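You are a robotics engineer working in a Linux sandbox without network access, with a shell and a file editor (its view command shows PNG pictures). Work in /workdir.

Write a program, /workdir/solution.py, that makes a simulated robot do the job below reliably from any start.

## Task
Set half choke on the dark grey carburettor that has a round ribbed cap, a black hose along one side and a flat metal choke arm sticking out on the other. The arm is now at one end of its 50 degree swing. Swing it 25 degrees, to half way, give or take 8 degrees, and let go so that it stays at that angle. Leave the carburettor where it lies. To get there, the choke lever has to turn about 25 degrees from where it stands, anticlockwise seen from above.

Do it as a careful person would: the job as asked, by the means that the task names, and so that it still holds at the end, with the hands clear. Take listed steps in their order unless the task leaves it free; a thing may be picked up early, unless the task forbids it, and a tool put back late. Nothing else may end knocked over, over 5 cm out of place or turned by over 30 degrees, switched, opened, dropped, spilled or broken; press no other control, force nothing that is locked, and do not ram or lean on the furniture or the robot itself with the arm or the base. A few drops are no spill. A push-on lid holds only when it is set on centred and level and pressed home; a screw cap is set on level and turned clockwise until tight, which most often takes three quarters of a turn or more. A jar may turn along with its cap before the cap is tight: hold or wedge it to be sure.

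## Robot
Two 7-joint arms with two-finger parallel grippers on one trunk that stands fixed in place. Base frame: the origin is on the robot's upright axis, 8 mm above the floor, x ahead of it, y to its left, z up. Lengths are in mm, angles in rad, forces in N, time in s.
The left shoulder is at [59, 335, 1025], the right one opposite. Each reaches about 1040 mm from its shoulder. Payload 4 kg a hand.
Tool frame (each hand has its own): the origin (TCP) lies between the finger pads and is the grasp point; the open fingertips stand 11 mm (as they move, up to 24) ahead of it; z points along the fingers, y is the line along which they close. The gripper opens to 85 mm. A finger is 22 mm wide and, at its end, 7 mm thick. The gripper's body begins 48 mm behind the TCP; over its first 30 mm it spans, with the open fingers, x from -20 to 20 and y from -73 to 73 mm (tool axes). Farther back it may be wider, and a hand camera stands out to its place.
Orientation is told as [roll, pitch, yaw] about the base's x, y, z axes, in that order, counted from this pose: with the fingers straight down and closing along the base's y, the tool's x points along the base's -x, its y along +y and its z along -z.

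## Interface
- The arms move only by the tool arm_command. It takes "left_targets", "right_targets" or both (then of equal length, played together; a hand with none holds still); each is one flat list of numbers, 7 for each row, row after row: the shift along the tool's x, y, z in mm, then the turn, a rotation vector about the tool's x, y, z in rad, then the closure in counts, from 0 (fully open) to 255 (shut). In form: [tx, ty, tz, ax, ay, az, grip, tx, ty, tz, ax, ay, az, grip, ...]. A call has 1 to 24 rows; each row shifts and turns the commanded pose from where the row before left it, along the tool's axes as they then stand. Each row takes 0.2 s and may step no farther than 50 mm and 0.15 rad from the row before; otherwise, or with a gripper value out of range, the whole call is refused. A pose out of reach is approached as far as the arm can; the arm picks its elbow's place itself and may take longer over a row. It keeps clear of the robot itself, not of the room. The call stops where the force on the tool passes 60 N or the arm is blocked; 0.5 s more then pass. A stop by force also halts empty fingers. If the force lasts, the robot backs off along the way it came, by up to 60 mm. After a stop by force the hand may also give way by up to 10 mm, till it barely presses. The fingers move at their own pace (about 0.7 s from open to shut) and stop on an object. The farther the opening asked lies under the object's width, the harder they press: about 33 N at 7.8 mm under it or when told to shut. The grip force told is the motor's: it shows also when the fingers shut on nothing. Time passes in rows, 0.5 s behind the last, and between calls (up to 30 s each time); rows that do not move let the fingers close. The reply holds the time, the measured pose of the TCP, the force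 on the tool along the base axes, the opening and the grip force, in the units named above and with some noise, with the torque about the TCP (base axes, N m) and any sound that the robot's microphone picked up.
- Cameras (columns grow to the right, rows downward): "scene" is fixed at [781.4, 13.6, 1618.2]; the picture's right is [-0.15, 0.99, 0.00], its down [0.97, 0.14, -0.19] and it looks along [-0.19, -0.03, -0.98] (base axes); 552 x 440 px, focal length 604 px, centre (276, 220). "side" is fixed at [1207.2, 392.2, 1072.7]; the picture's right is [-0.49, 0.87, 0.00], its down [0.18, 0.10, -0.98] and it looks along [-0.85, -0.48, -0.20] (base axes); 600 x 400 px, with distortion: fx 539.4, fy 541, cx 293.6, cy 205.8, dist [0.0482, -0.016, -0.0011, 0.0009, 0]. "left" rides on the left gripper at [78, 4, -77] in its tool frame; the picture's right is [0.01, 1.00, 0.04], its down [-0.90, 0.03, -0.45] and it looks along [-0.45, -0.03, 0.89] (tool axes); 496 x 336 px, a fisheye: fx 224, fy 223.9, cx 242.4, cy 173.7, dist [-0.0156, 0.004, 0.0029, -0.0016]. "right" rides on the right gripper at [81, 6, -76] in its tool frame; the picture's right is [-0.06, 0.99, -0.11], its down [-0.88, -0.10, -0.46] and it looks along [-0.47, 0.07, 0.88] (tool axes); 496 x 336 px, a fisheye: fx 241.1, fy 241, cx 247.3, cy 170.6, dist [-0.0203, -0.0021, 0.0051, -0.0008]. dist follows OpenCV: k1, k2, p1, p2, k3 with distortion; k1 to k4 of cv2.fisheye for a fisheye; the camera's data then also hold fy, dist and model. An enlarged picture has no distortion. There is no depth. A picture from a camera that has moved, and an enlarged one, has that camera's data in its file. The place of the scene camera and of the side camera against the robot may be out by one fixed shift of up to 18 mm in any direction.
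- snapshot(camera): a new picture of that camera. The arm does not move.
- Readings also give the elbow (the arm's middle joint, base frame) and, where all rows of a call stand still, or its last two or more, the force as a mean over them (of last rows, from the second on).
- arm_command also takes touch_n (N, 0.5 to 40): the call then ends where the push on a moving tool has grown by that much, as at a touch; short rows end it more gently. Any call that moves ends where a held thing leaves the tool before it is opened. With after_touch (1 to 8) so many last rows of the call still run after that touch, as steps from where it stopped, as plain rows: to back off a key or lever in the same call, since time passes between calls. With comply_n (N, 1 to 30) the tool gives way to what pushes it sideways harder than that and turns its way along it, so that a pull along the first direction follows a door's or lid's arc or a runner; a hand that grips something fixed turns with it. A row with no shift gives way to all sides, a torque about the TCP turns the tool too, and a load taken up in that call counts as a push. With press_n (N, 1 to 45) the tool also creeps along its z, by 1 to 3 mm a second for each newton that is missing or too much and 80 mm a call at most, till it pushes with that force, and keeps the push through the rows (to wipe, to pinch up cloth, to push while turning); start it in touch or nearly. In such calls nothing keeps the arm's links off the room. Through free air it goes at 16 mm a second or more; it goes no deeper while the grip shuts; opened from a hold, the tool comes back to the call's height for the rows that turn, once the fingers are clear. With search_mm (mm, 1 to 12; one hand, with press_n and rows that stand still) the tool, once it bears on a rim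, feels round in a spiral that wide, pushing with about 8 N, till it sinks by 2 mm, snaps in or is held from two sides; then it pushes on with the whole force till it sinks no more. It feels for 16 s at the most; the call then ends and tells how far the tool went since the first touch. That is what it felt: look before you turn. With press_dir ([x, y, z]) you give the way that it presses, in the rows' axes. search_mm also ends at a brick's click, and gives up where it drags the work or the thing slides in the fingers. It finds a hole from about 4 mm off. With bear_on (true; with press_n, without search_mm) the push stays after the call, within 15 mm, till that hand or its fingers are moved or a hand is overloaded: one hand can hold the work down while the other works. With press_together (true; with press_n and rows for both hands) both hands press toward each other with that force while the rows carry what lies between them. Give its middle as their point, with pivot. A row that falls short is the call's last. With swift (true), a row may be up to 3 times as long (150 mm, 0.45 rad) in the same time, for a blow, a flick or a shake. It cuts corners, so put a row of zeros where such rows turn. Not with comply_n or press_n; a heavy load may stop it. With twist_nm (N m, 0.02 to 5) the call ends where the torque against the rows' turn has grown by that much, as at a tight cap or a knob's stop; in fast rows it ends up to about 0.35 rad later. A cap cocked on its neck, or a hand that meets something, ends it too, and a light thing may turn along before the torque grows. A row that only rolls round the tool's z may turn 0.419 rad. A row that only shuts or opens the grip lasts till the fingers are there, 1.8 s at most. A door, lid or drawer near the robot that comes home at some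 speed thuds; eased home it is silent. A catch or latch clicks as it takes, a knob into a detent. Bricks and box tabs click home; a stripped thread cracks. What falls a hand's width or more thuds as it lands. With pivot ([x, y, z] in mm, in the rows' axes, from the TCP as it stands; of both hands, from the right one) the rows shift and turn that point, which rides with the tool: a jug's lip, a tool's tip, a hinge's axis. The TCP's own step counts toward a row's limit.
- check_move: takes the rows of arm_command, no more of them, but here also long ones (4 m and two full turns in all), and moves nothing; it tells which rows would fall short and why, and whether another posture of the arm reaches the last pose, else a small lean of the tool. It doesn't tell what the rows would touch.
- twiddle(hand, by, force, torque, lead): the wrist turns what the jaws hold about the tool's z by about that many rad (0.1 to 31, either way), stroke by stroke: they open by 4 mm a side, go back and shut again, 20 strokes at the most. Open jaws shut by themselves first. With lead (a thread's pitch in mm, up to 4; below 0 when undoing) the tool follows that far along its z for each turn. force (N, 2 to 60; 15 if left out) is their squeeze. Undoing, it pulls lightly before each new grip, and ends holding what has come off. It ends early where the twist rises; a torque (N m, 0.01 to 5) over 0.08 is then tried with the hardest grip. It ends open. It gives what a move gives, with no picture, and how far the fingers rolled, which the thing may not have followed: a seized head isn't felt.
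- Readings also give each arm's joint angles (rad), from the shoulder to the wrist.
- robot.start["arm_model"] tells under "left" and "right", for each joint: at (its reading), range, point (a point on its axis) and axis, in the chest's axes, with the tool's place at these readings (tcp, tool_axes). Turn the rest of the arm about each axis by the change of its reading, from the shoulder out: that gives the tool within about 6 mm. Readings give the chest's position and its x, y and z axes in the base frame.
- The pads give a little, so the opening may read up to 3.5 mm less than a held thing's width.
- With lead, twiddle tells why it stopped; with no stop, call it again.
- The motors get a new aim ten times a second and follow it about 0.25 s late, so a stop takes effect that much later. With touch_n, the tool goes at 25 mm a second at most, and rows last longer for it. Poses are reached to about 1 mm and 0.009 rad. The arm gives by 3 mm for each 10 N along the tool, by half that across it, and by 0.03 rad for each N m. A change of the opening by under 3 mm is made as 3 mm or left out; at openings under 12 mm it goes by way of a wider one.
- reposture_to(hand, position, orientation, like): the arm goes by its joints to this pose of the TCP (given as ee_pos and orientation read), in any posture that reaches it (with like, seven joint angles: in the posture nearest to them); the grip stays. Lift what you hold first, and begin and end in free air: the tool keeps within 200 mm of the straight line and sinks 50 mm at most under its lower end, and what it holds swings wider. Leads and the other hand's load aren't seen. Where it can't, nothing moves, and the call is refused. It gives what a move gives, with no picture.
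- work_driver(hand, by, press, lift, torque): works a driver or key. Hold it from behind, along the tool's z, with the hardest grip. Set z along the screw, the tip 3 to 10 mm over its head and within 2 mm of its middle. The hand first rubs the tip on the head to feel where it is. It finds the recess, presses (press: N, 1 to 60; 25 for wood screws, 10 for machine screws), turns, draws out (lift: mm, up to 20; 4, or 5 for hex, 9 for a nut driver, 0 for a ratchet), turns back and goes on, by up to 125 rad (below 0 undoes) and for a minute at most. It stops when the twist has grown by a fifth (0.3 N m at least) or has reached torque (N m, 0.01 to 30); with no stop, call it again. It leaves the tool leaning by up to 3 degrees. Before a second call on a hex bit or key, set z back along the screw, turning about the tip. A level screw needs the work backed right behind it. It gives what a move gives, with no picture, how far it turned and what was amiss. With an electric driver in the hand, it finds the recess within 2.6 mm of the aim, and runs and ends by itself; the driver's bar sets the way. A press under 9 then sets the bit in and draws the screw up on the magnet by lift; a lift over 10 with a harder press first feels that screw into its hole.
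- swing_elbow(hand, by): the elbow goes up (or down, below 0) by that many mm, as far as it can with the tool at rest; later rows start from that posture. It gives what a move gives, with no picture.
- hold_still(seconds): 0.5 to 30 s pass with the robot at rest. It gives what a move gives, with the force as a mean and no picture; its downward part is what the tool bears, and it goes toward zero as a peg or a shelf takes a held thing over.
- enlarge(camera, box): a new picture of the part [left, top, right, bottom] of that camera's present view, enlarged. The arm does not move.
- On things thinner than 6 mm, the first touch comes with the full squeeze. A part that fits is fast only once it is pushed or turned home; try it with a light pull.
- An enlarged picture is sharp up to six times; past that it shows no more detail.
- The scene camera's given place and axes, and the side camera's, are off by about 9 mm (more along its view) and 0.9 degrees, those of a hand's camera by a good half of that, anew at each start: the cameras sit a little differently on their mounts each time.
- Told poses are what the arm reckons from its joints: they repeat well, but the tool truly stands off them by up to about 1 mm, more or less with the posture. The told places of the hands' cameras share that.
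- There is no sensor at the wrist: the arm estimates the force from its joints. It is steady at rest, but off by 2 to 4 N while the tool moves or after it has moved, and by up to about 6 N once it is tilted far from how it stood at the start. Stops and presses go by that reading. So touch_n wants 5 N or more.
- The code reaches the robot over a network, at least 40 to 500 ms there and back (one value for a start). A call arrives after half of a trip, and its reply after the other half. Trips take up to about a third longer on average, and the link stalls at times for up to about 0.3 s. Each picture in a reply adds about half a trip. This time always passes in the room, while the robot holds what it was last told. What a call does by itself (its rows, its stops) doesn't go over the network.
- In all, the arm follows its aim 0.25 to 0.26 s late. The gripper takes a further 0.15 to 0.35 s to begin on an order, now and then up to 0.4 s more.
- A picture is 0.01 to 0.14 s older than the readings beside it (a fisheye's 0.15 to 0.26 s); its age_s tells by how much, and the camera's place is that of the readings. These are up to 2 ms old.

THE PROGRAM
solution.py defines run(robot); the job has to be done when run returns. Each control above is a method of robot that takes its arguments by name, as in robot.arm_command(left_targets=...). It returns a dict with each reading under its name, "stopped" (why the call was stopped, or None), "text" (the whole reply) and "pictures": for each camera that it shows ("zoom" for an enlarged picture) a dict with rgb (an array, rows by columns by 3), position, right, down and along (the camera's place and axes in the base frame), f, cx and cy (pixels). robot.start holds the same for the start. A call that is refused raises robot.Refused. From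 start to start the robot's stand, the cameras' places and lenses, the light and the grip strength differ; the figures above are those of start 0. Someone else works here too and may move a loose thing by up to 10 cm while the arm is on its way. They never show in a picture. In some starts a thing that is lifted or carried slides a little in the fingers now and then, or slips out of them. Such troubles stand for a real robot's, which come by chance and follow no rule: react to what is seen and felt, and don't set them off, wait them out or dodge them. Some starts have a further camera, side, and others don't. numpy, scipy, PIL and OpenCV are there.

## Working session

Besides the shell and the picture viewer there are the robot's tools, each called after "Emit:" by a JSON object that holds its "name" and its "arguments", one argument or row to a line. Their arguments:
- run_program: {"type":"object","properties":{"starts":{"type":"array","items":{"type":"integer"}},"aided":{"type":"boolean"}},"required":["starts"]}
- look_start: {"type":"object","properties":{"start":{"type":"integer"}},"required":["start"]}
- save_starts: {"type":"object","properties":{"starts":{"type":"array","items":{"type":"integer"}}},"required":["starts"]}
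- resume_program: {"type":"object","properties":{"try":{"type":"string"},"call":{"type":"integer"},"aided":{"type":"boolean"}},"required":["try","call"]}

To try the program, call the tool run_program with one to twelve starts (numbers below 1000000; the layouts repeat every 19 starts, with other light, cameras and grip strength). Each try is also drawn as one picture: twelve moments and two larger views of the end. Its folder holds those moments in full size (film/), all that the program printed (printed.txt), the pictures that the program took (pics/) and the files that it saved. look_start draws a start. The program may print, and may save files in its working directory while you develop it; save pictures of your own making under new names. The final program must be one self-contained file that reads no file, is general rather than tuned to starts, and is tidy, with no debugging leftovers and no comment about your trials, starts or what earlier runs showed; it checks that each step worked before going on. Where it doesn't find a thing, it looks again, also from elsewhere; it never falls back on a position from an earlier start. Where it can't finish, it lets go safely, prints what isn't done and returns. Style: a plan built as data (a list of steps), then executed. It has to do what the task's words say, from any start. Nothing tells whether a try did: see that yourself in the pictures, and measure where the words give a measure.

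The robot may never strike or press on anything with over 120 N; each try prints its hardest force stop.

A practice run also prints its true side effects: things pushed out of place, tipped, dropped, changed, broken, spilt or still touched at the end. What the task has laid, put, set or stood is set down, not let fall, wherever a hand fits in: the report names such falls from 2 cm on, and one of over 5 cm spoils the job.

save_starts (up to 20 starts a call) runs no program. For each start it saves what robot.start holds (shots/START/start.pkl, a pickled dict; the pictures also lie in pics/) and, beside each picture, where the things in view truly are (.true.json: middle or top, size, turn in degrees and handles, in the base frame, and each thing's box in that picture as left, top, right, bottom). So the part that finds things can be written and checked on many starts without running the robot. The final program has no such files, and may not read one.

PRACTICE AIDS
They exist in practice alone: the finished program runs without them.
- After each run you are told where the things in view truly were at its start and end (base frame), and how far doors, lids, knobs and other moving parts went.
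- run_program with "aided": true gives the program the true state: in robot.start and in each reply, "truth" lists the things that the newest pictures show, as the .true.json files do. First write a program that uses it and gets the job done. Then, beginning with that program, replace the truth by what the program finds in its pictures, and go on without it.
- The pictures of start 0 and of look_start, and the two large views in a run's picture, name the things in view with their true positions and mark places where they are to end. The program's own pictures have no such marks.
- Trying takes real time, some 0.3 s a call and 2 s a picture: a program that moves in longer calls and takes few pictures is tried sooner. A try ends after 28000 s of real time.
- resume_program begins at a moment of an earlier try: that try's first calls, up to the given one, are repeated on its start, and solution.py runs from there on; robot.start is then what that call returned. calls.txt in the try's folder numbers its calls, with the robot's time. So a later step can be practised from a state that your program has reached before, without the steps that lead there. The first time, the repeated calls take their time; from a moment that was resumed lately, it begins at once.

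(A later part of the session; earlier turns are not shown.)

View /workdir/my/sc0.png

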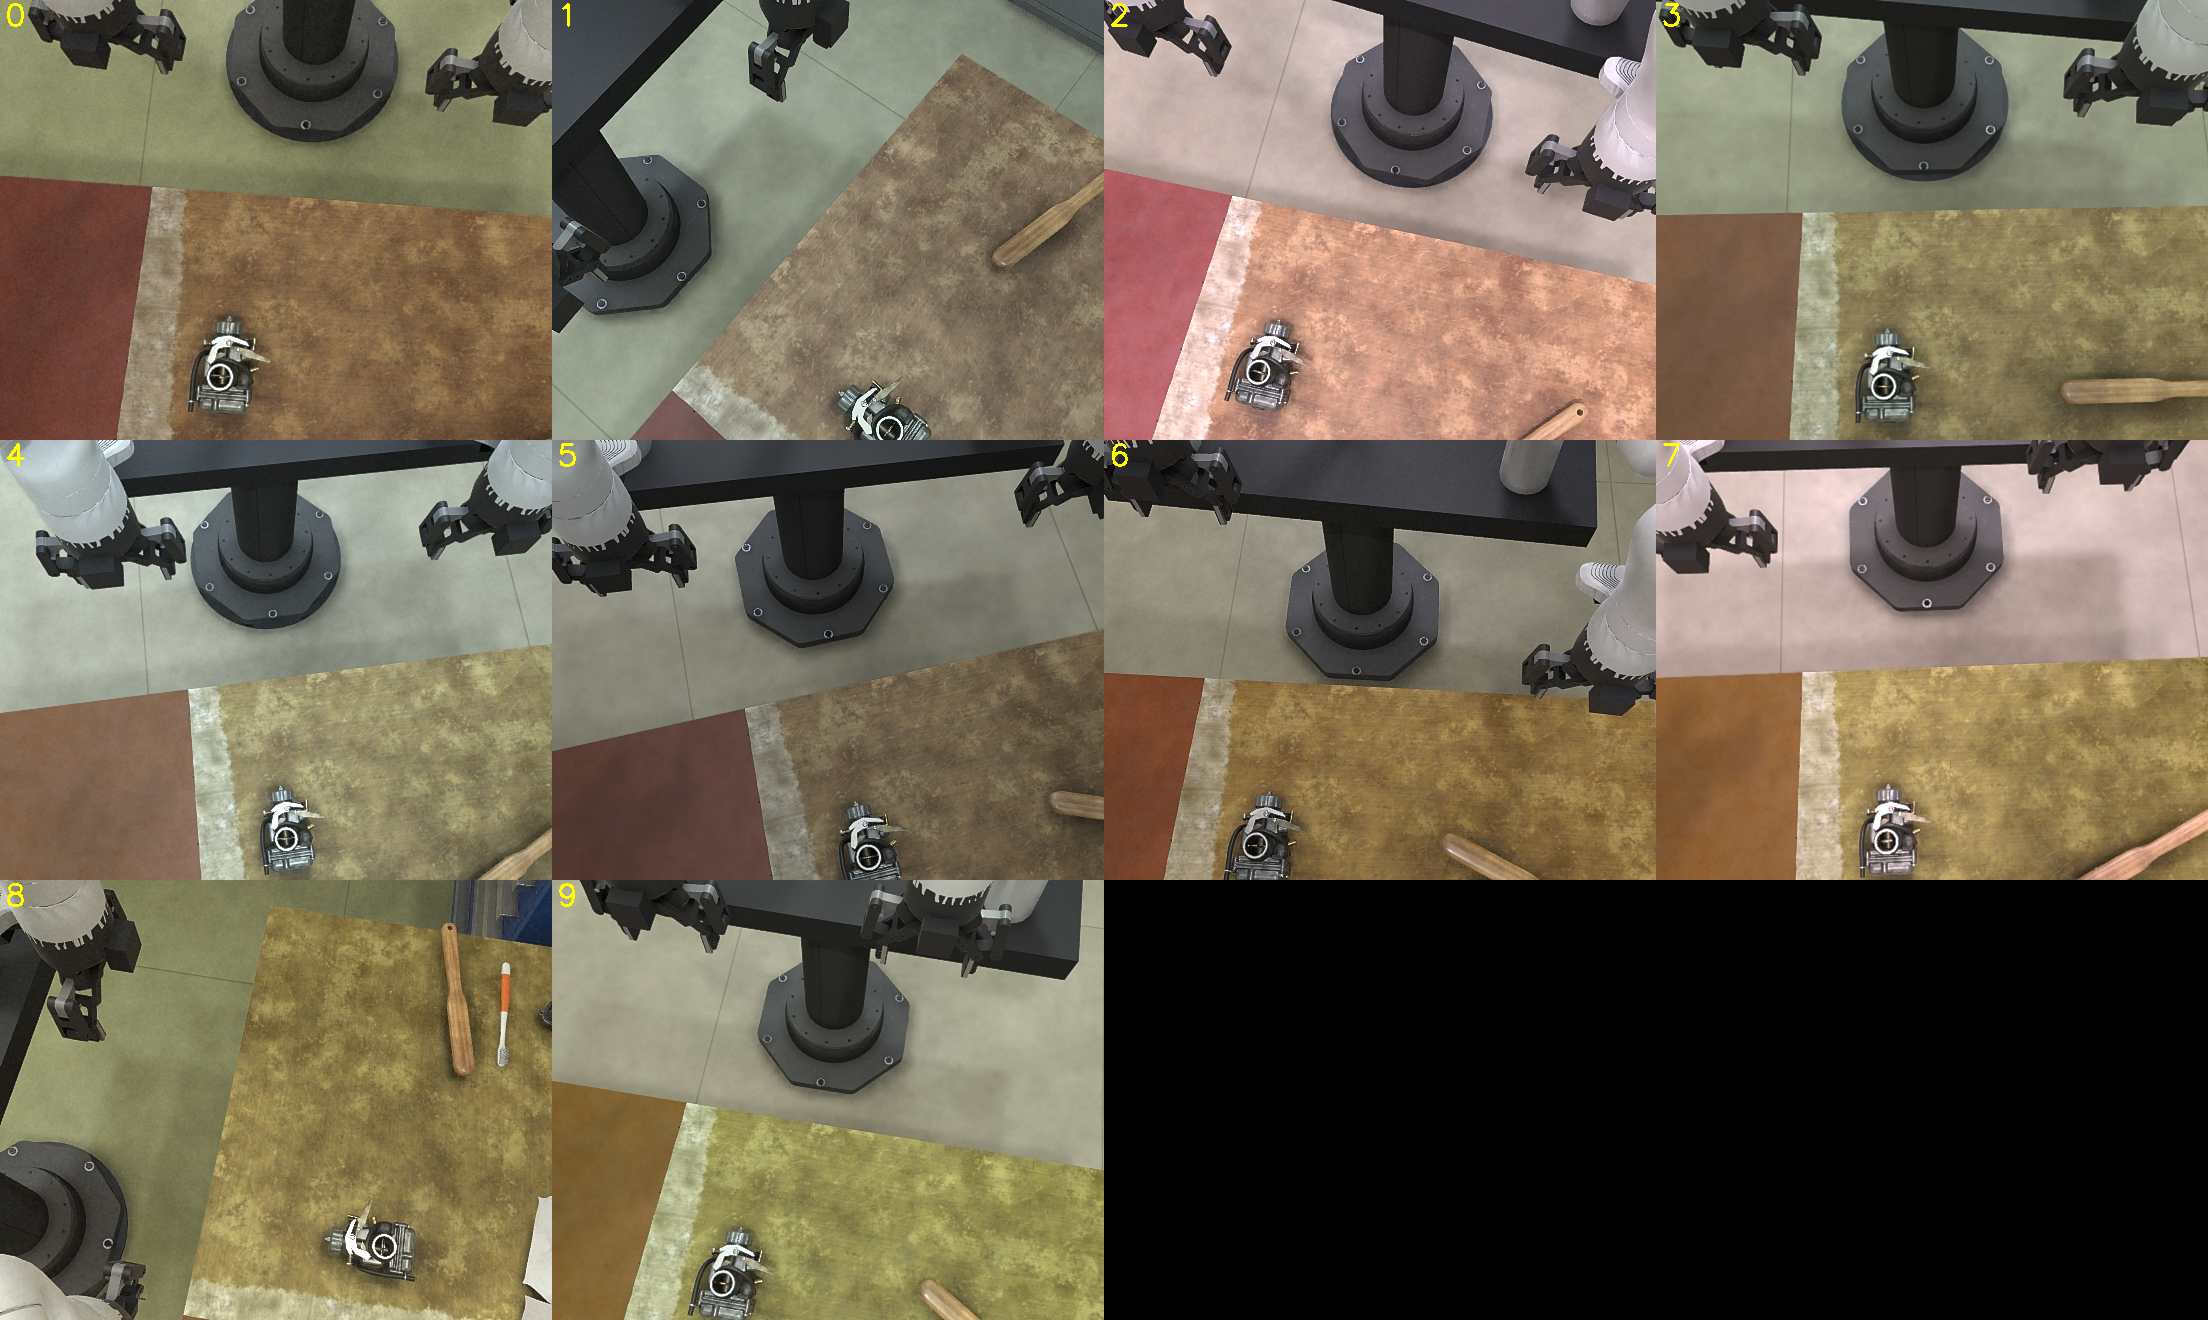

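View /workdir/my/sc1.png

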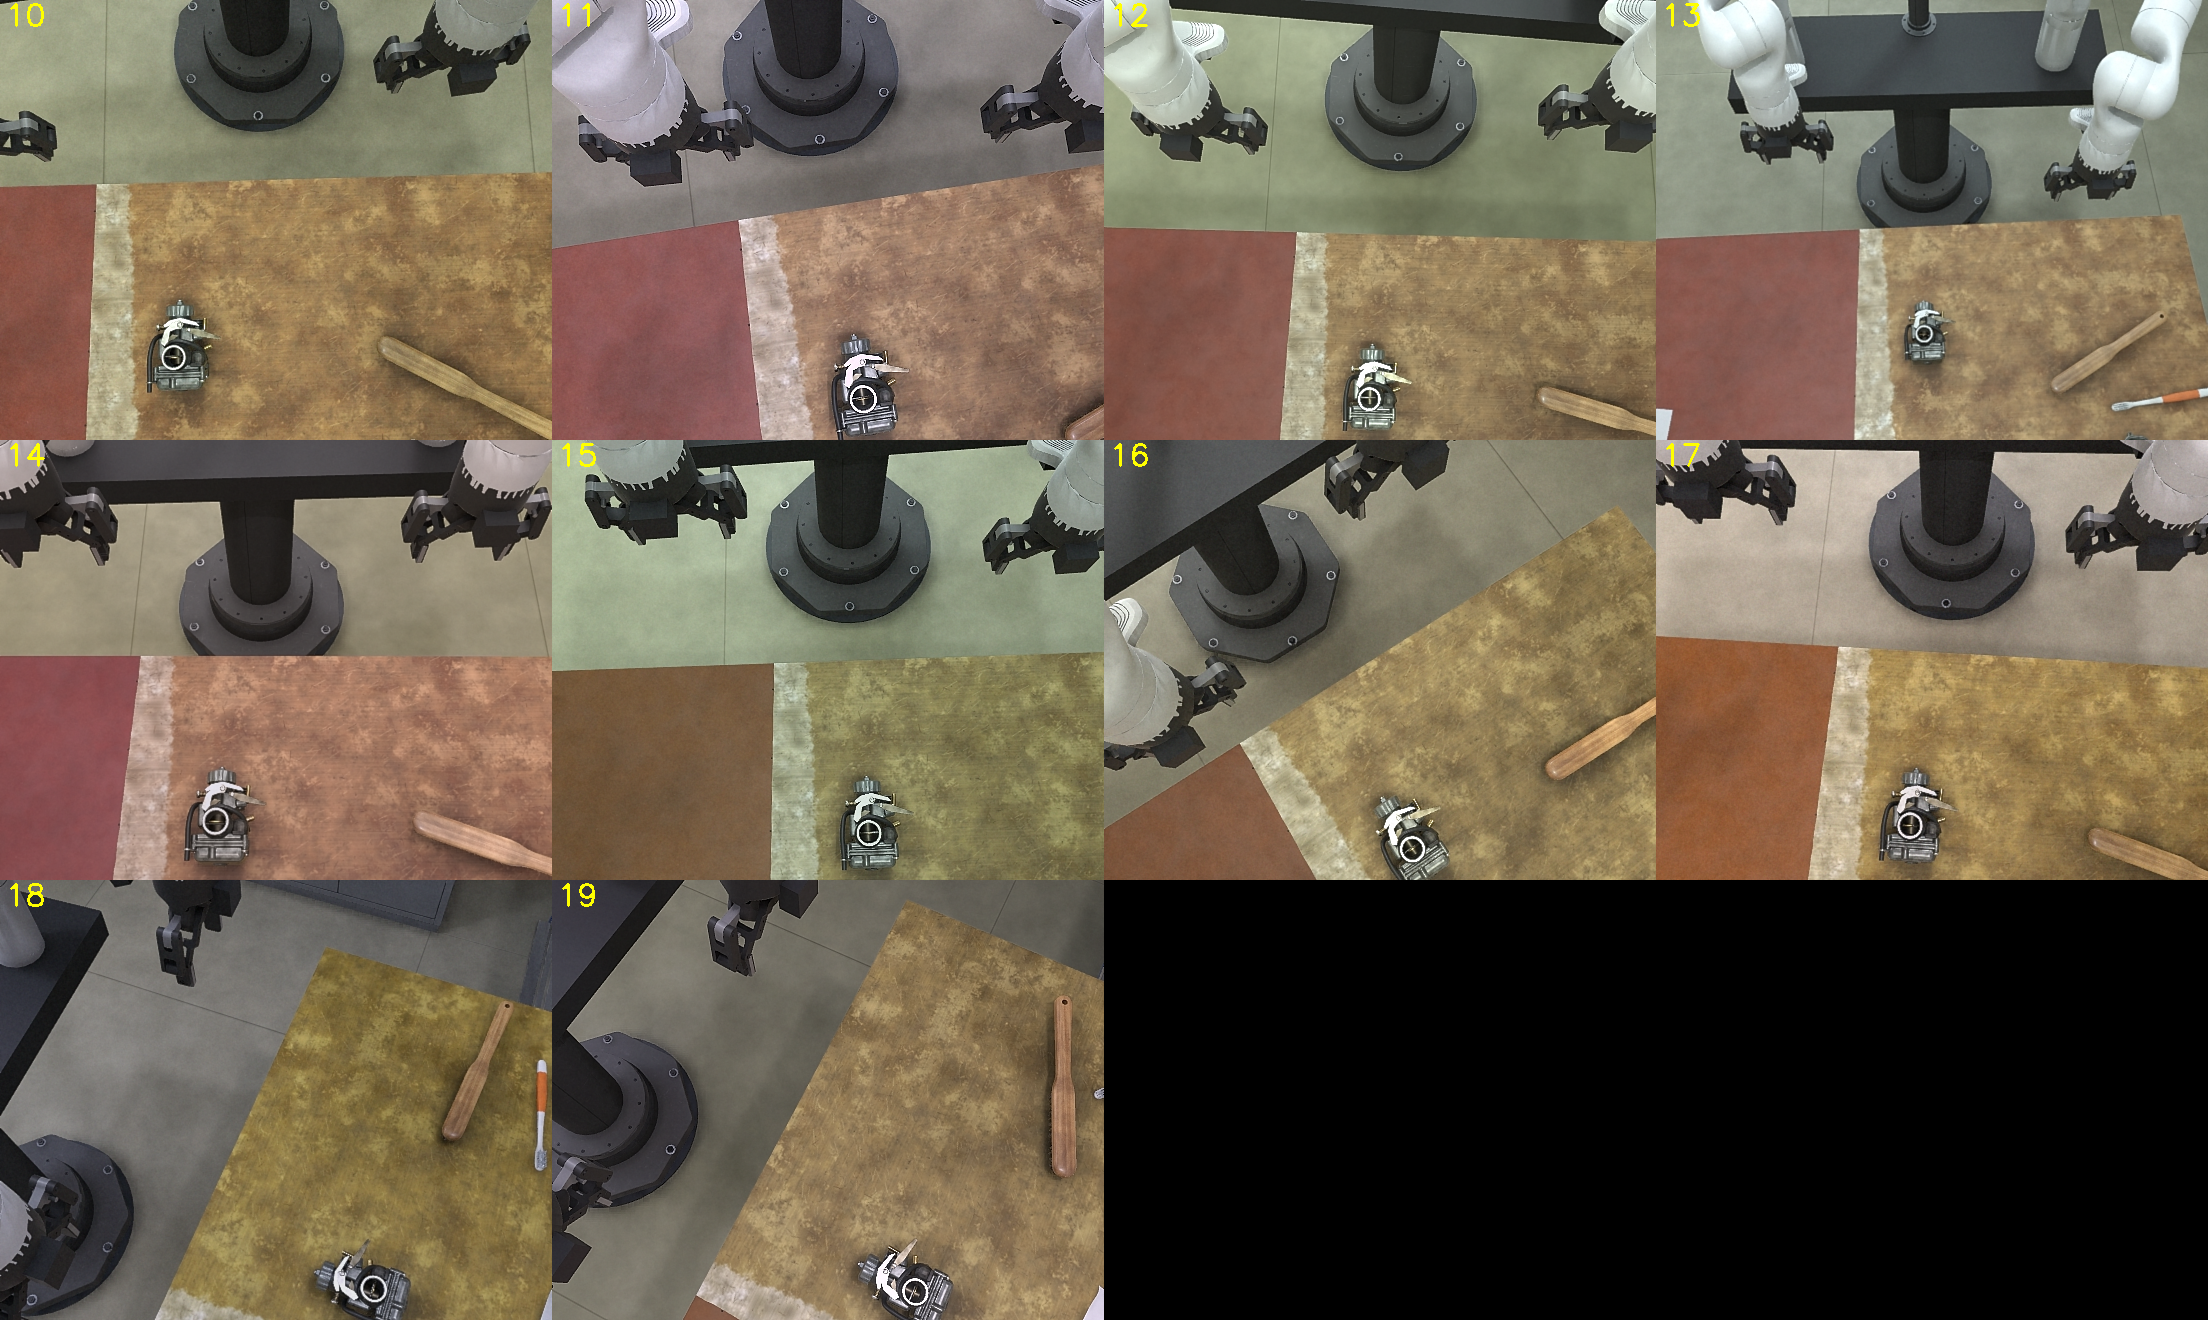

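View /workdir/my/side.png

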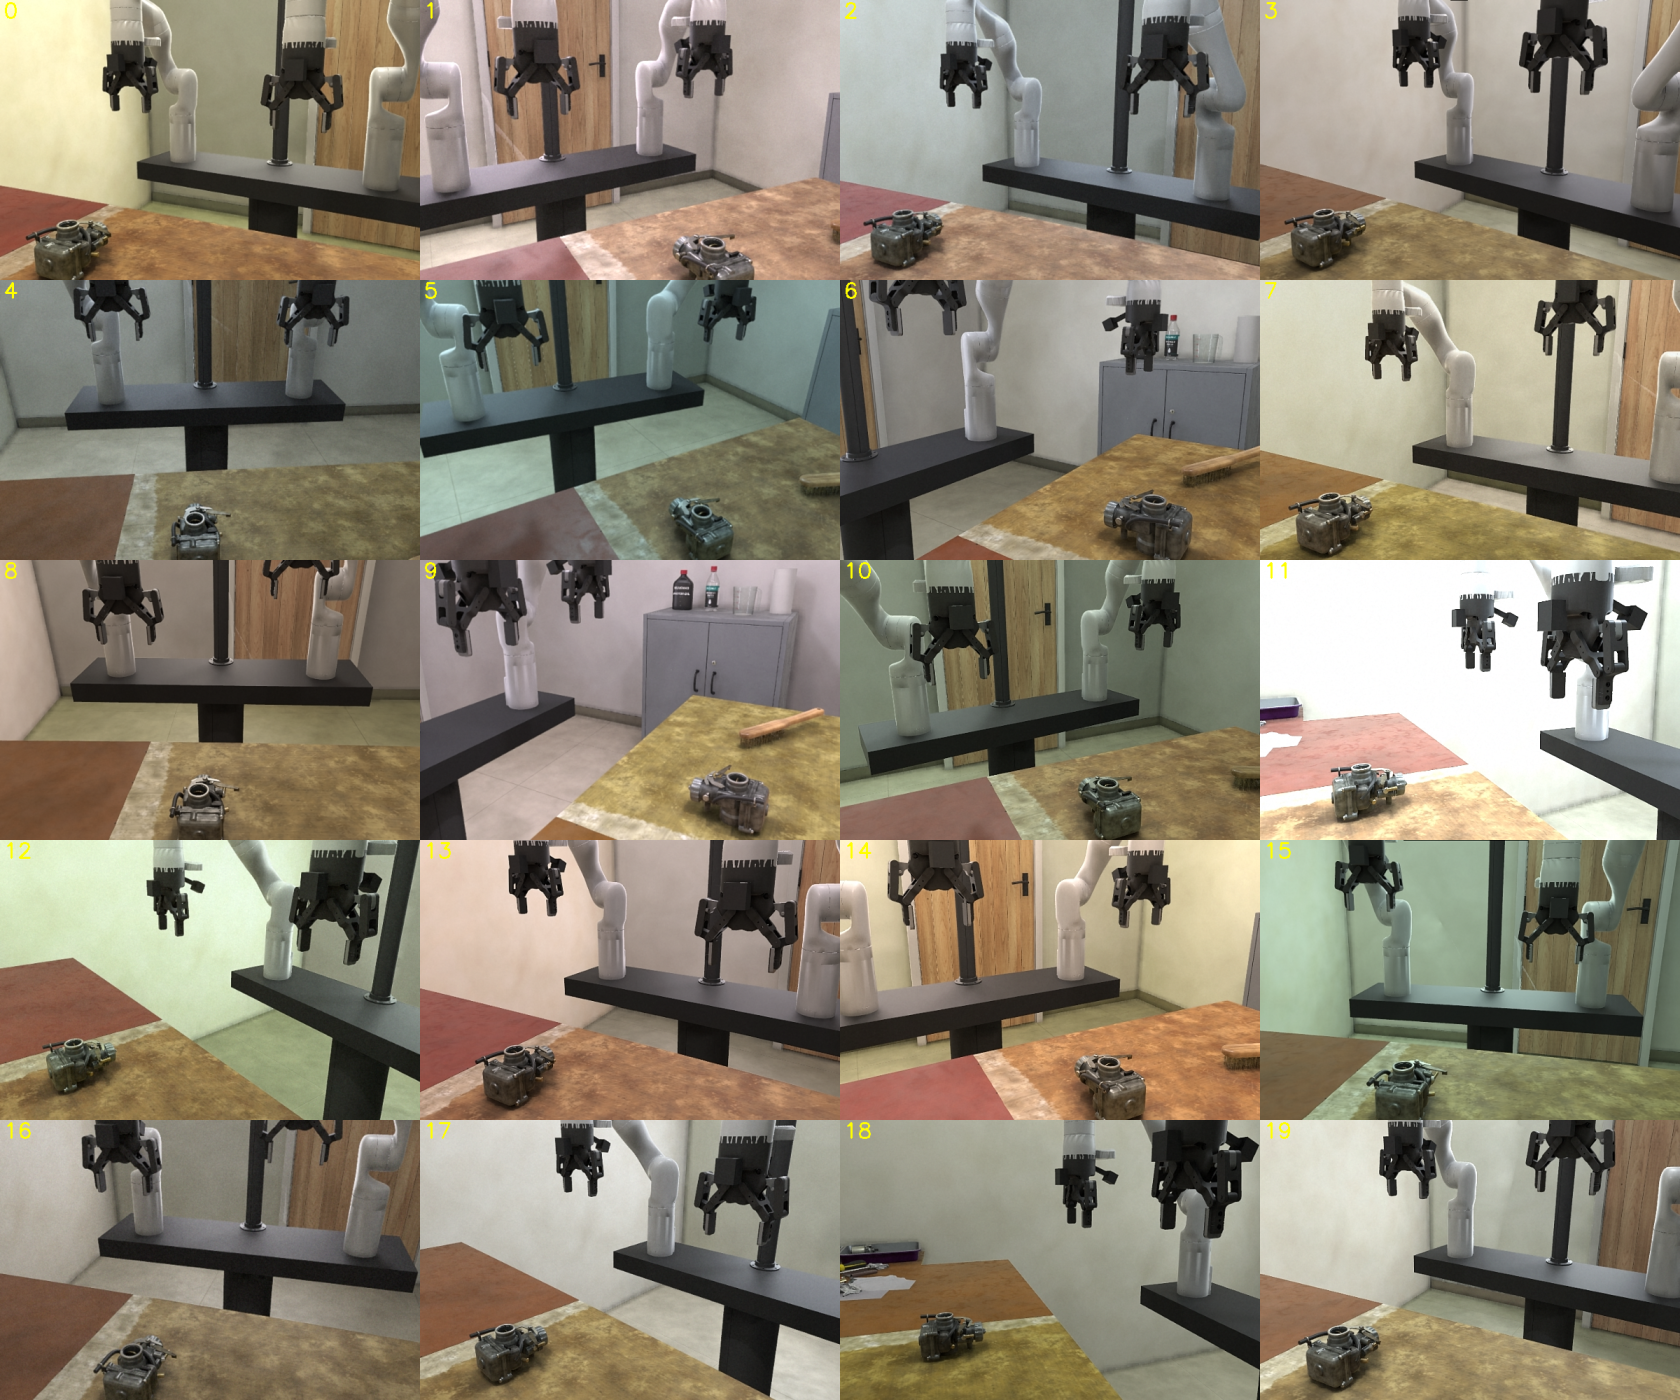

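```bash
cd /workdir; cat > lib.py <<'E'
import numpy as np, cv2, pickle
from scipy.spatial.transform import Rotation as Rot
DOWN=np.diag([-1.,1.,-1.])
def rz(a): return Rot.from_euler('z',a).as_matrix()
def pose_of(r,h): return np.array(r[h+'_ee_pos'],float), Rot.from_euler('xyz',r[h+'_orientation']).as_matrix()@DOWN
def project(p,P):
    P=np.asarray(P,float); d=P-np.asarray(p['position'])
    x=d@np.asarray(p['right']);y=d@np.asarray(p['down']);z=d@np.asarray(p['along'])
    m=p.get('model')
    if m=='fisheye':
        r=np.hypot(x,y)+1e-9;t=np.arctan2(r,z);k=p['dist']
        s=t*(1+k[0]*t**2+k[1]*t**4+k[2]*t**6+k[3]*t**8)/r;a,b=x*s,y*s
    else:
        a,b=x/z,y/z
        if m=='radial':
            k1,k2,p1,p2,k3=p['dist'];q=a*a+b*b;g=1+k1*q+k2*q*q+k3*q**3
            a,b=a*g+2*p1*a*b+p2*(q+2*a*a),b*g+p1*(q+2*b*b)+2*p2*a*b
    return np.stack([p['cx']+p['f']*a,p['cy']+p.get('fy',p['f'])*b],-1)
class Bot:
    def __init__(s,robot):
        s.r=robot;s.last=robot.start;s.cmd={h:pose_of(robot.start,h) for h in('left','right')};s.grip={'left':0,'right':0}
        s.truth={}
        s.note(robot.start)
    def note(s,r):
        t=r.get('truth')
        if t:
            if isinstance(t,dict): t=t.get('things',t)
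            for th in t: s.truth[th['name']]=th
    def rows(s,h,p,R,step=45,turn=.14,grip=None):
        p0,R0=s.cmd[h];p=np.asarray(p,float)
        if grip is not None: s.grip[h]=grip
        v=Rot.from_matrix(R0.T@R).as_rotvec()
        n=max(1,int(np.ceil(max(np.linalg.norm(p-p0)/step,np.linalg.norm(v)/turn))))
        out=[];Rc=R0
        for i in range(n):
            out.append([*(Rc.T@(p-p0)/n),*(v/n),s.grip[h]]);Rc=Rc@Rot.from_rotvec(v/n).as_matrix()
        s.cmd[h]=(p,R);return out
    def go(s,h,p,R,step=45,turn=.14,grip=None,still=0,**kw):
        rows=s.rows(h,p,R,step,turn,grip)+[[0]*6+[s.grip[h]]]*still
        for i in range(0,len(rows),24):
            r=s.r.arm_command(**{h+'_targets':[float(x) for q in rows[i:i+24] for x in q]},**kw)
            s.last=r;s.note(r)
            if r['stopped']: print('STOP',r['stopped']);s.cmd[h]=pose_of(r,h);break
        pp,RR=pose_of(r,h)
        print(h,'t',r['time_s'],'err',np.round(pp-p,1),round(np.linalg.norm(Rot.from_matrix(RR.T@R).as_rotvec()),3),'F',r[h+'_contact_force'],'w',r[h+'_width'],r[h+'_grip_force'],list(r['pictures']))
        return r
    def zoom(s,cam,pic,P,rad):
        c=project(pic,P);half=rad*pic['f']/np.linalg.norm(np.asarray(P)-pic['position'])
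        H,W=pic['rgb'].shape[:2]
        box=[int(max(0,c[0]-half)),int(max(0,c[1]-half)),int(min(W,c[0]+half)),int(min(H,c[1]+half))]
        r=s.r.enlarge(camera=cam,box=box);s.note(r);z=r['pictures']['zoom']
        print('zoom',cam,box,z['rgb'].shape,z['f'],z['cx'],z['cy'],z['along'],pic['along'])
        return z
E
cat lib.py > solution.py; cat >> solution.py <<'E'
def run(robot):
    b=Bot(robot)
    print(type(robot.start['truth']))
    C=np.array(b.truth['choke lever']['pivot'])
    b.zoom('scene',robot.start['pictures']['scene'],C+[15,-10,0],75)
    b.zoom('scene',robot.start['pictures']['scene'],C+[0,15,0],40)
    b.zoom('side',robot.start['pictures']['side'],C+[15,-10,-15],70)
    for dp,yaw,pitch in [([0,0,70],0,-.45),([0,20,60],-np.pi/2,0),([-20,20,60],0,0),([0,70,50],-np.pi/2,-.3),([0,130,10],-np.pi/2,-1.0)]:
        R=rz(yaw)@Rot.from_euler('y',pitch).as_matrix()@DOWN
        if pitch<-.9: continue
        r=b.go('left',C+dp,R)
        r=robot.snapshot(camera='left')
        b.zoom('left',r['pictures']['left'],C+[10,-5,0],80)
        b.zoom('left',r['pictures']['left'],C+[0,20,0],35)
    print(r['text'])
    print(b.last['text'])
E
```

```text
(no output)
```

Emit:
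{"name": "run_program", "arguments": {
  "starts": [0],
  "aided": true
}}

```text
start 0: the program ran to its end; ended at 19 s after 19 calls; force stops 0; side effects: none; picture: runs/002_start0/film.png
truly, at the start (base frame, mm): choke lever middle [809.0, -1.0, 830.0], turned to 0.0 degrees (shut 0.0, open 50.0); ribbed carburettor cap middle [777.0, -40.0, 804.0], turned -86.0 degrees; idle screw middle [804.0, -66.0, 812.0], turned to 0.0 degrees (shut 0.0, open 720.0); choke plate middle [840.0, -38.0, 829.0], turned to 0.0 degrees (shut 0.0, open 85.0); slide in the throat middle [830.0, -38.0, 804.0], slid to 0.0 (shut 0.0, open 1.0); lever-choke carburettor middle [833.0, -34.0, 808.0], turned -86.0 degrees; wire brush middle [893.0, 317.0, 792.0], turned -66.0 degrees
truly, at the end (base frame, mm): choke lever middle [809.0, -1.0, 830.0], turned to 0.0 degrees (shut 0.0, open 50.0); ribbed carburettor cap middle [777.0, -40.0, 804.0], turned -86.0 degrees; choke plate middle [840.0, -38.0, 829.0], turned to 0.0 degrees (shut 0.0, open 85.0); idle screw middle [804.0, -66.0, 812.0], turned to 0.0 degrees (shut 0.0, open 720.0); slide in the throat middle [830.0, -38.0, 804.0], slid to 0.0 (shut 0.0, open 1.0); lever-choke carburettor middle [833.0, -34.0, 808.0], turned -86.0 degrees; wire brush middle [893.0, 317.0, 792.0], turned -66.0 degrees; paper offcut middle [1084.0, -91.0, 796.0], its own corners [[1043.0, -45.0, 789.0], [1082.0, -138.0, 773.0], [1104.0, -125.0, 792.0], [1107.0, -49.0, 830.0]], 100% lying open; white wrapping paper middle [1127.0, 36.0, 792.0], its own corners [[1054.0, 98.0, 773.0], [1042.0, -30.0, 779.0], [1180.0, -42.0, 814.0], [1197.0, 118.0, 779.0]], 100% lying open; clutch pulley middle [1133.0, -49.0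, 794.0], turned -86.0 degrees; small float bowl middle [1033.0, 305.0, 784.0], turned 1.0 degrees
truly, parts that move: choke lever turns from 0 (shut) to 50 (open) degrees: 0 at the start, 0 to 0 on the way, 0 at the end; idle screw turns from 0 (shut) to 720 (open) degrees: 0 at the start, 0 to 0 on the way, 0 at the end; choke plate turns from 0 (shut) to 85 (open) degrees: 0 at the start, 0 to 0 on the way, 0 at the end; slide in the throat slides from 0 (shut) to 1 (open) mm: 0 at the start, 0 to 0 on the way, 0 at the end
<class 'list'>
zoom scene [178, 305, 293, 420] (440, 552, 3) 2312.7 431.0 -325.2 [-0.1895 -0.0283 -0.9815] [-0.1895 -0.0283 -0.9815]
zoom scene [226, 323, 287, 384] (440, 552, 3) 4359.9 416.7 -743.0 [-0.1895 -0.0283 -0.9815] [-0.1895 -0.0283 -0.9815]
zoom side [65, 277, 185, 397] (396, 600, 3) 1794.3 857.1 -234.8 [-0.8548 -0.4769 -0.2045] [-0.8548 -0.4769 -0.2045]
left t 4.1 err [-0.3  0.3 -0.8] 0.006 F [0.6, -2.2, 1.9] w 85.3 0.3 []
zoom left [122, 38, 354, 269] (496, 496, 3) 368.0 259.8 300.1 [ 0.7894 -0.0309 -0.6132] [ 0.7894 -0.0305 -0.6131]
zoom left [223, 92, 328, 197] (496, 496, 3) 962.8 87.4 389.8 [ 0.7893 -0.0309 -0.6132] [ 0.7894 -0.0305 -0.6131]
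left t 7.4 err [ -0.3 -15.    7.1] 1.215 F [0.9, -1.3, 0.0] w 85.3 0.1 []
zoom left [119, 55, 344, 280] (496, 496, 3) 393.8 277.2 264.7 [ 0.6778 -0.2607 -0.6874] [ 0.6778 -0.2606 -0.6875]
zoom left [206, 94, 313, 200] (496, 496, 3) 963.9 165.6 375.3 [ 0.6778 -0.2606 -0.6875] [ 0.6778 -0.2606 -0.6875]
left t 12.4 err [ 11.2 -33.3   5.5] 1.215 F [0.3, -2.4, 1.6] w 85.3 0.1 []
zoom left [151, 86, 363, 299] (496, 496, 3) 419.3 206.7 195.3 [ 0.5053  0.3355 -0.7951] [ 0.5053  0.3355 -0.7951]
zoom left [235, 173, 323, 262] (496, 496, 3) 1121.4 43.0 3.7 [ 0.5053  0.3355 -0.7951] [ 0.5053  0.3355 -0.7951]
left t 17.1 err [-40.7 -46.3  -8.2] 1.216 F [0.4, -1.3, 0.9] w 85.3 0.1 []
zoom left [129, 103, 334, 308] (496, 496, 3) 428.5 279.3 159.8 [ 0.828  -0.34   -0.4459] [ 0.8279 -0.3405 -0.4455]
zoom left [208, 147, 307, 246] (496, 496, 3) 1056.0 169.7 130.6 [ 0.8279 -0.34   -0.446 ] [ 0.8279 -0.3405 -0.4455]
taken
time_s: 17.1
left_ee_pos: [764.3, 1.7, 870.8]
left_orientation: [0.085, -0.646, -0.44]
left_contact_force: [0.4, -1.3, 0.9]
left_ft_torque: [0.61, 0.24, 0.11]
left_width: 85.3
left_grip_force: 0.1
left_joint angles: [0.232, 0.963, -0.515, 1.237, 1.068, 0.55, 2.334]
left_elbow: [395.9, 257.1, 1268.0]
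right_ee_pos: [509.8, -187.8, 982.1]
right_orientation: [0.0, 0.0, -0.002]
right_contact_force: [-0.2, -1.6, -1.0]
right_ft_torque: [-0.04, 0.1, 0.1]
right_width: 85.3
right_grip_force: 0.0
right_joint angles: [-0.188, 0.569, -0.812, 1.484, 0.422, 1.271, 2.471]
right_elbow: [277.0, -379.0, 1382.0]
left joints allow a turn about the tool's z of: [0.698, -6.283]
chest position: [0.1, 0.0, 1024.8]
chest axes: [[1.0, 0.0, 0.0], [0.0, 1.0, 0.0], [0.0, 0.0, 1.0]]
```

```bash
cd /workdir; ls runs/002_start0 runs/002_start0/pics; cat runs/002_start0/calls.txt | cut -c1-200; cat > mont.py <<'E'
import sys,cv2,numpy as np
def mont(ims,cols,out,size=None):
    if size: ims=[cv2.resize(i,None,fx=size/max(i.shape[:2]),fy=size/max(i.shape[:2]),interpolation=cv2.INTER_AREA if size<max(i.shape[:2]) else cv2.INTER_CUBIC) for i in ims]
    H=max(i.shape[0] for i in ims);W=max(i.shape[1] for i in ims);rows=(len(ims)+cols-1)//cols
    M=np.zeros((rows*H,cols*W,3),np.uint8)
    for k,i in enumerate(ims):
        if i.ndim==2: i=np.dstack([i]*3)
        M[k//cols*H:k//cols*H+i.shape[0],k%cols*W:k%cols*W+i.shape[1]]=i
    cv2.imwrite(out,M)
if __name__=='__main__':
    mont([cv2.imread(f) for f in sys.argv[4:]],int(sys.argv[2]),sys.argv[1],int(sys.argv[3]))
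E
python3 mont.py my/m.png 4 0 runs/002_start0/pics/*zoom*.png
```

```text
runs/002_start0:
calls.txt
film
film.png
pics
printed.txt
solution.py

runs/002_start0/pics:
000_left.json
000_left.png
000_right.json
000_right.png
000_scene.json
000_scene.png
000_side.json
000_side.png
001_zoom.json
001_zoom.png
002_zoom.json
002_zoom.png
003_zoom.json
003_zoom.png
005_left.json
005_left.png
006_zoom.json
006_zoom.png
007_zoom.json
007_zoom.png
010_left.json
010_left.png
011_zoom.json
011_zoom.png
012_zoom.json
012_zoom.png
015_left.json
015_left.png
016_zoom.json
016_zoom.png
017_zoom.json
017_zoom.png
019_left.json
019_left.png
021_zoom.json
021_zoom.png
022_zoom.json
022_zoom.png
1 0.2 s enlarge
2 0.7 s enlarge
3 1.2 s enlarge
4 4.1 s arm_command
5 4.4 s snapshot
6 4.9 s enlarge
7 5.4 s enlarge
8 7.4 s arm_command
9 7.7 s snapshot
10 8.2 s enlarge
11 8.7 s enlarge
12 12.4 s arm_command
13 12.7 s snapshot
14 13.2 s enlarge
15 13.7 s enlarge
16 17.1 s arm_command
17 17.5 s snapshot
18 18.0 s enlarge
19 18.4 s enlarge
```

View /workdir/my/m.png

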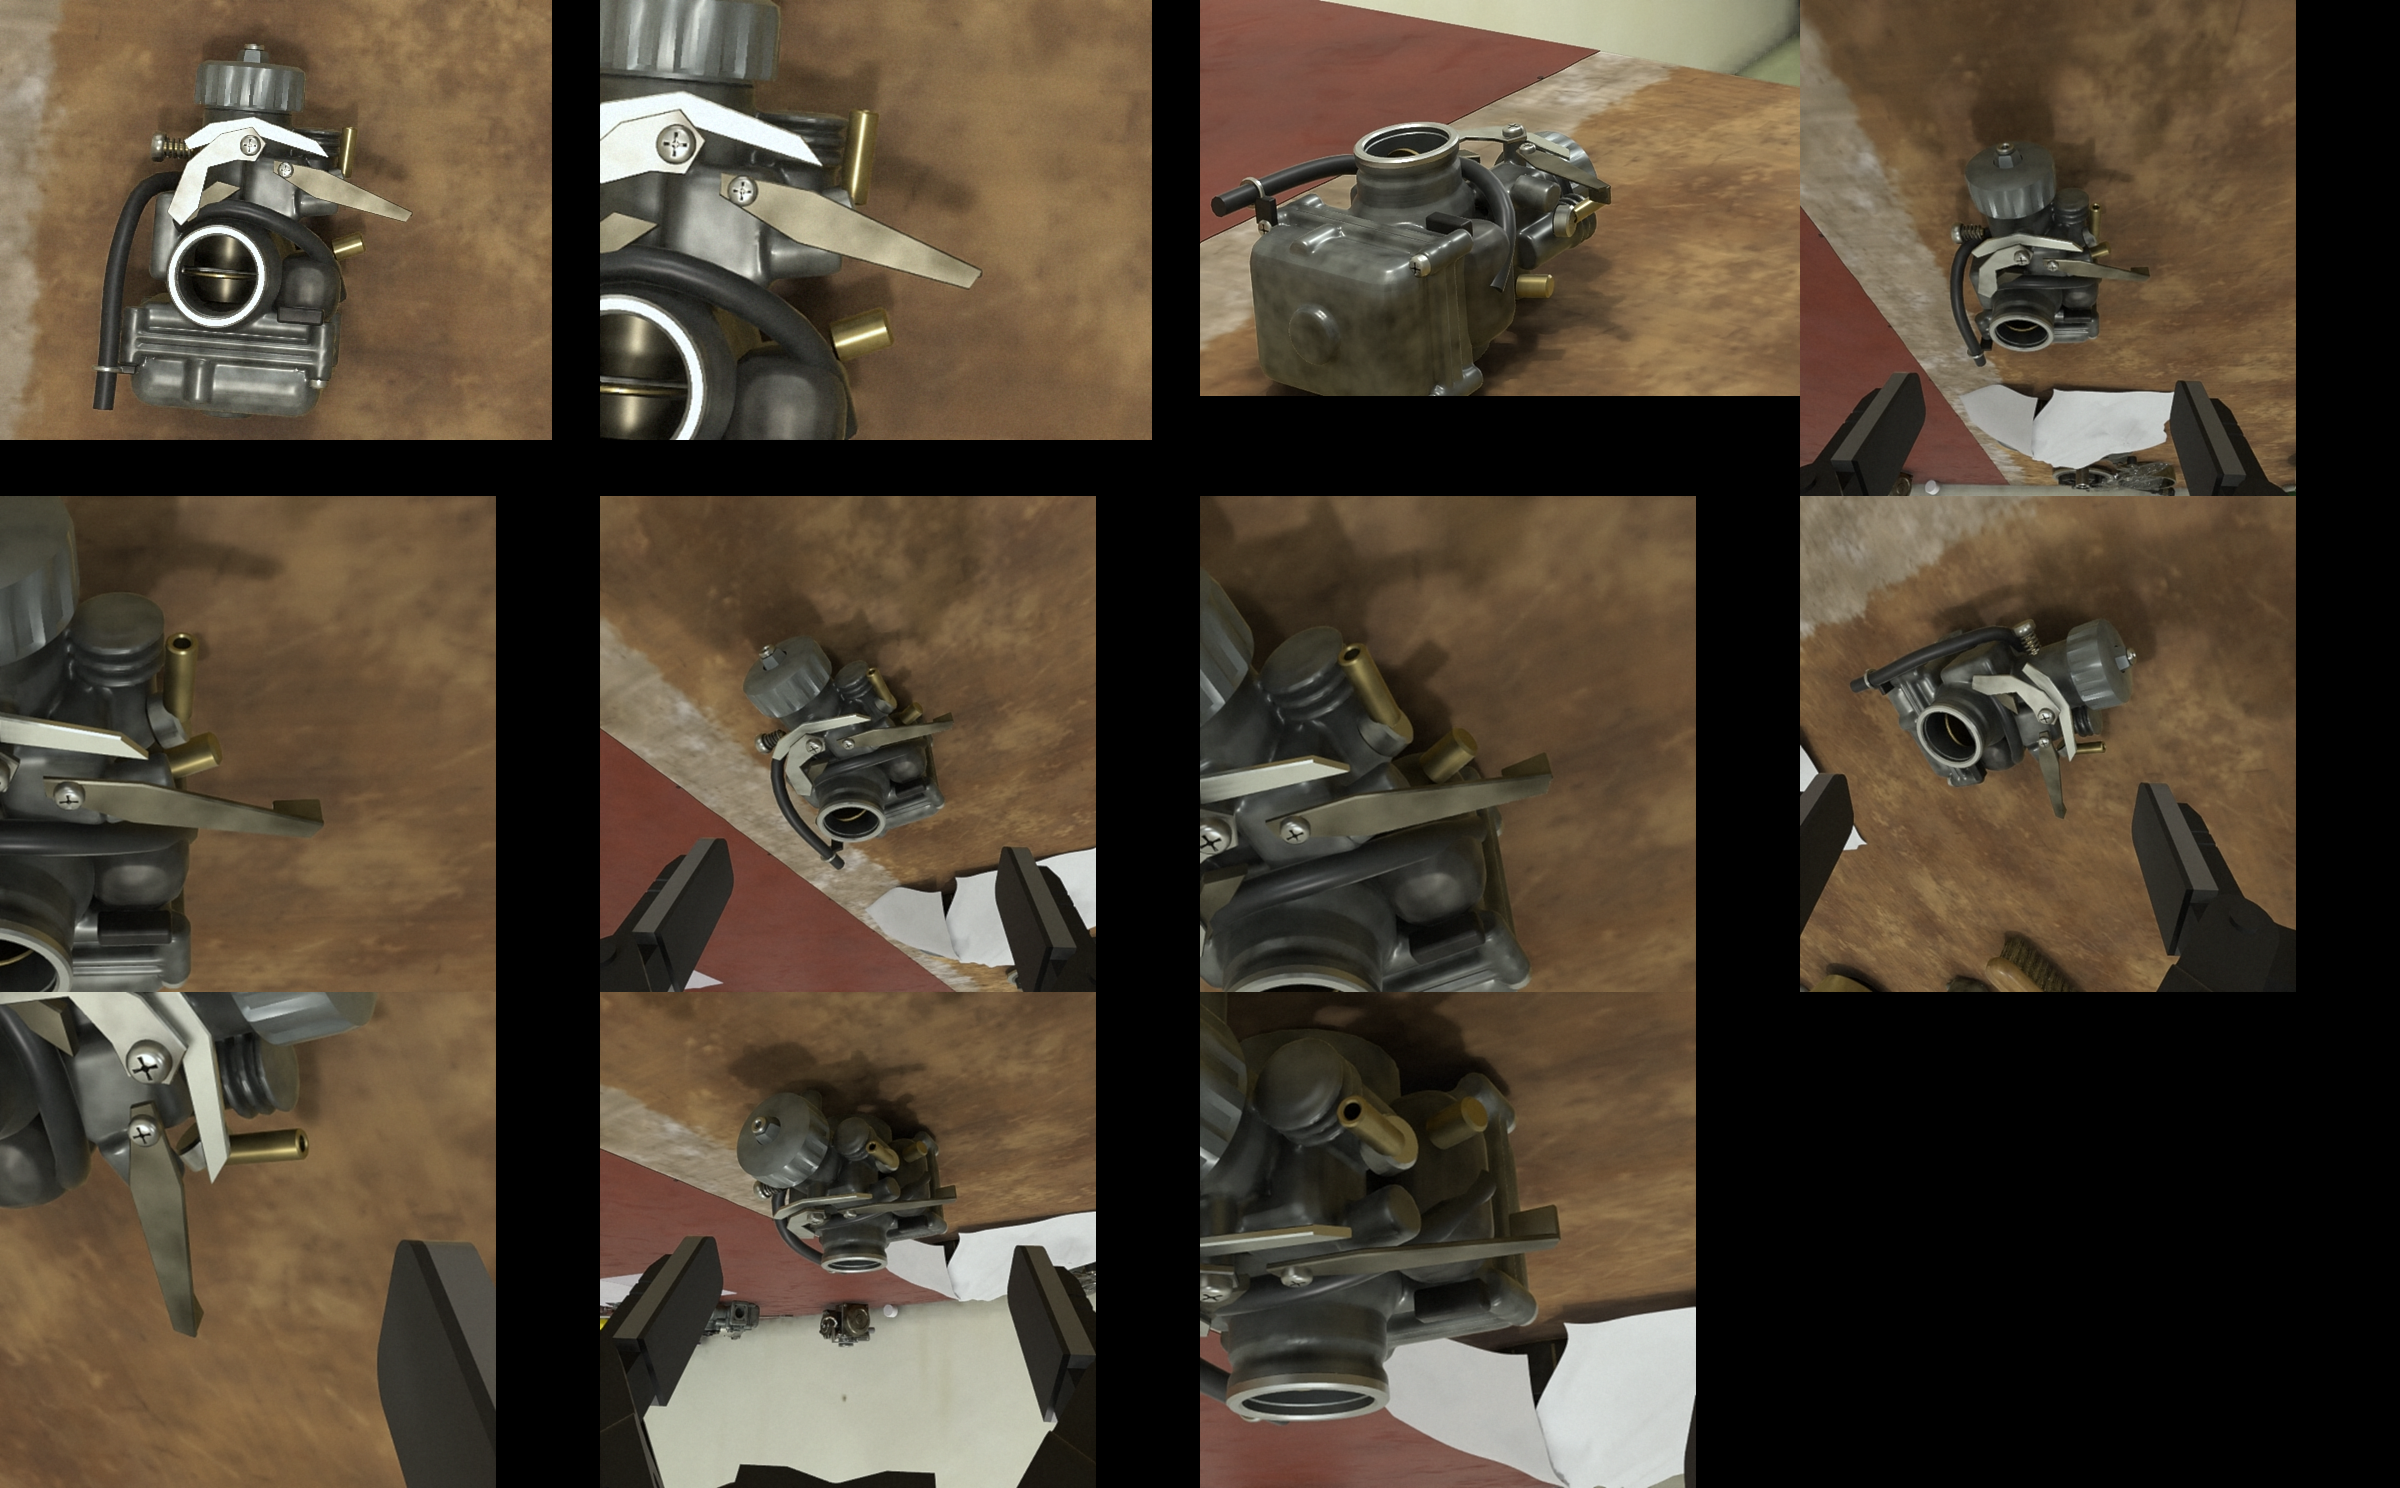

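```bash
cd /workdir; python3 - <<'E'
s=open('lib.py').read()
s=s.replace("""        pp,RR=pose_of(r,h)
""","""        pp,RR=pose_of(r,h)
        if not r['stopped'] and (np.linalg.norm(pp-p)>8 or np.linalg.norm(Rot.from_matrix(RR.T@R).as_rotvec())>.06) and 'press_n' not in kw: print(r['text']);raise RuntimeError('short')
""")
open('lib.py','w').write(s)
E
cat lib.py > solution.py; cat >> solution.py <<'E'
def run(robot):
    b=Bot(robot)
    def state():
        b.note(robot.snapshot(camera='left'))
        L=b.truth['choke lever'];K=b.truth['ribbed carburettor cap']
        print('   lever',L['now'],L['pivot'],L['handles'],K['centre'],K['yaw'],b.truth['choke plate']['now'])
        return np.array(L['pivot']),np.radians(K['yaw']+90)
    C=np.array(b.truth['choke lever']['pivot'])
    b.go('left',C+[0,30,90],DOWN,grip=255)
    C,a=state()
    def at(ang,off):
        u=np.array([np.cos(ang),np.sin(ang),0]);n=np.array([-u[1],u[0],0])
        return C+u*44-n*off
    a0=a+np.radians(73)
    R=lambda ang: rz(ang)@DOWN
    b.go('left',at(a0,17)+[0,0,50],R(a0))
    b.go('left',at(a0,17)+[0,0,17],R(a0),touch_n=6)
    state()
    for k in (0,8,16,25):
        an=a0+np.radians(k)
        b.go('left',at(an,10)+[0,0,17],R(an),step=2,still=3)
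        state()
    b.go('left',at(an,17)+[0,0,17],R(an),step=3)
    b.go('left',at(an,17)+[0,0,100],R(an))
    state()
E
```

```text
(no output)
```

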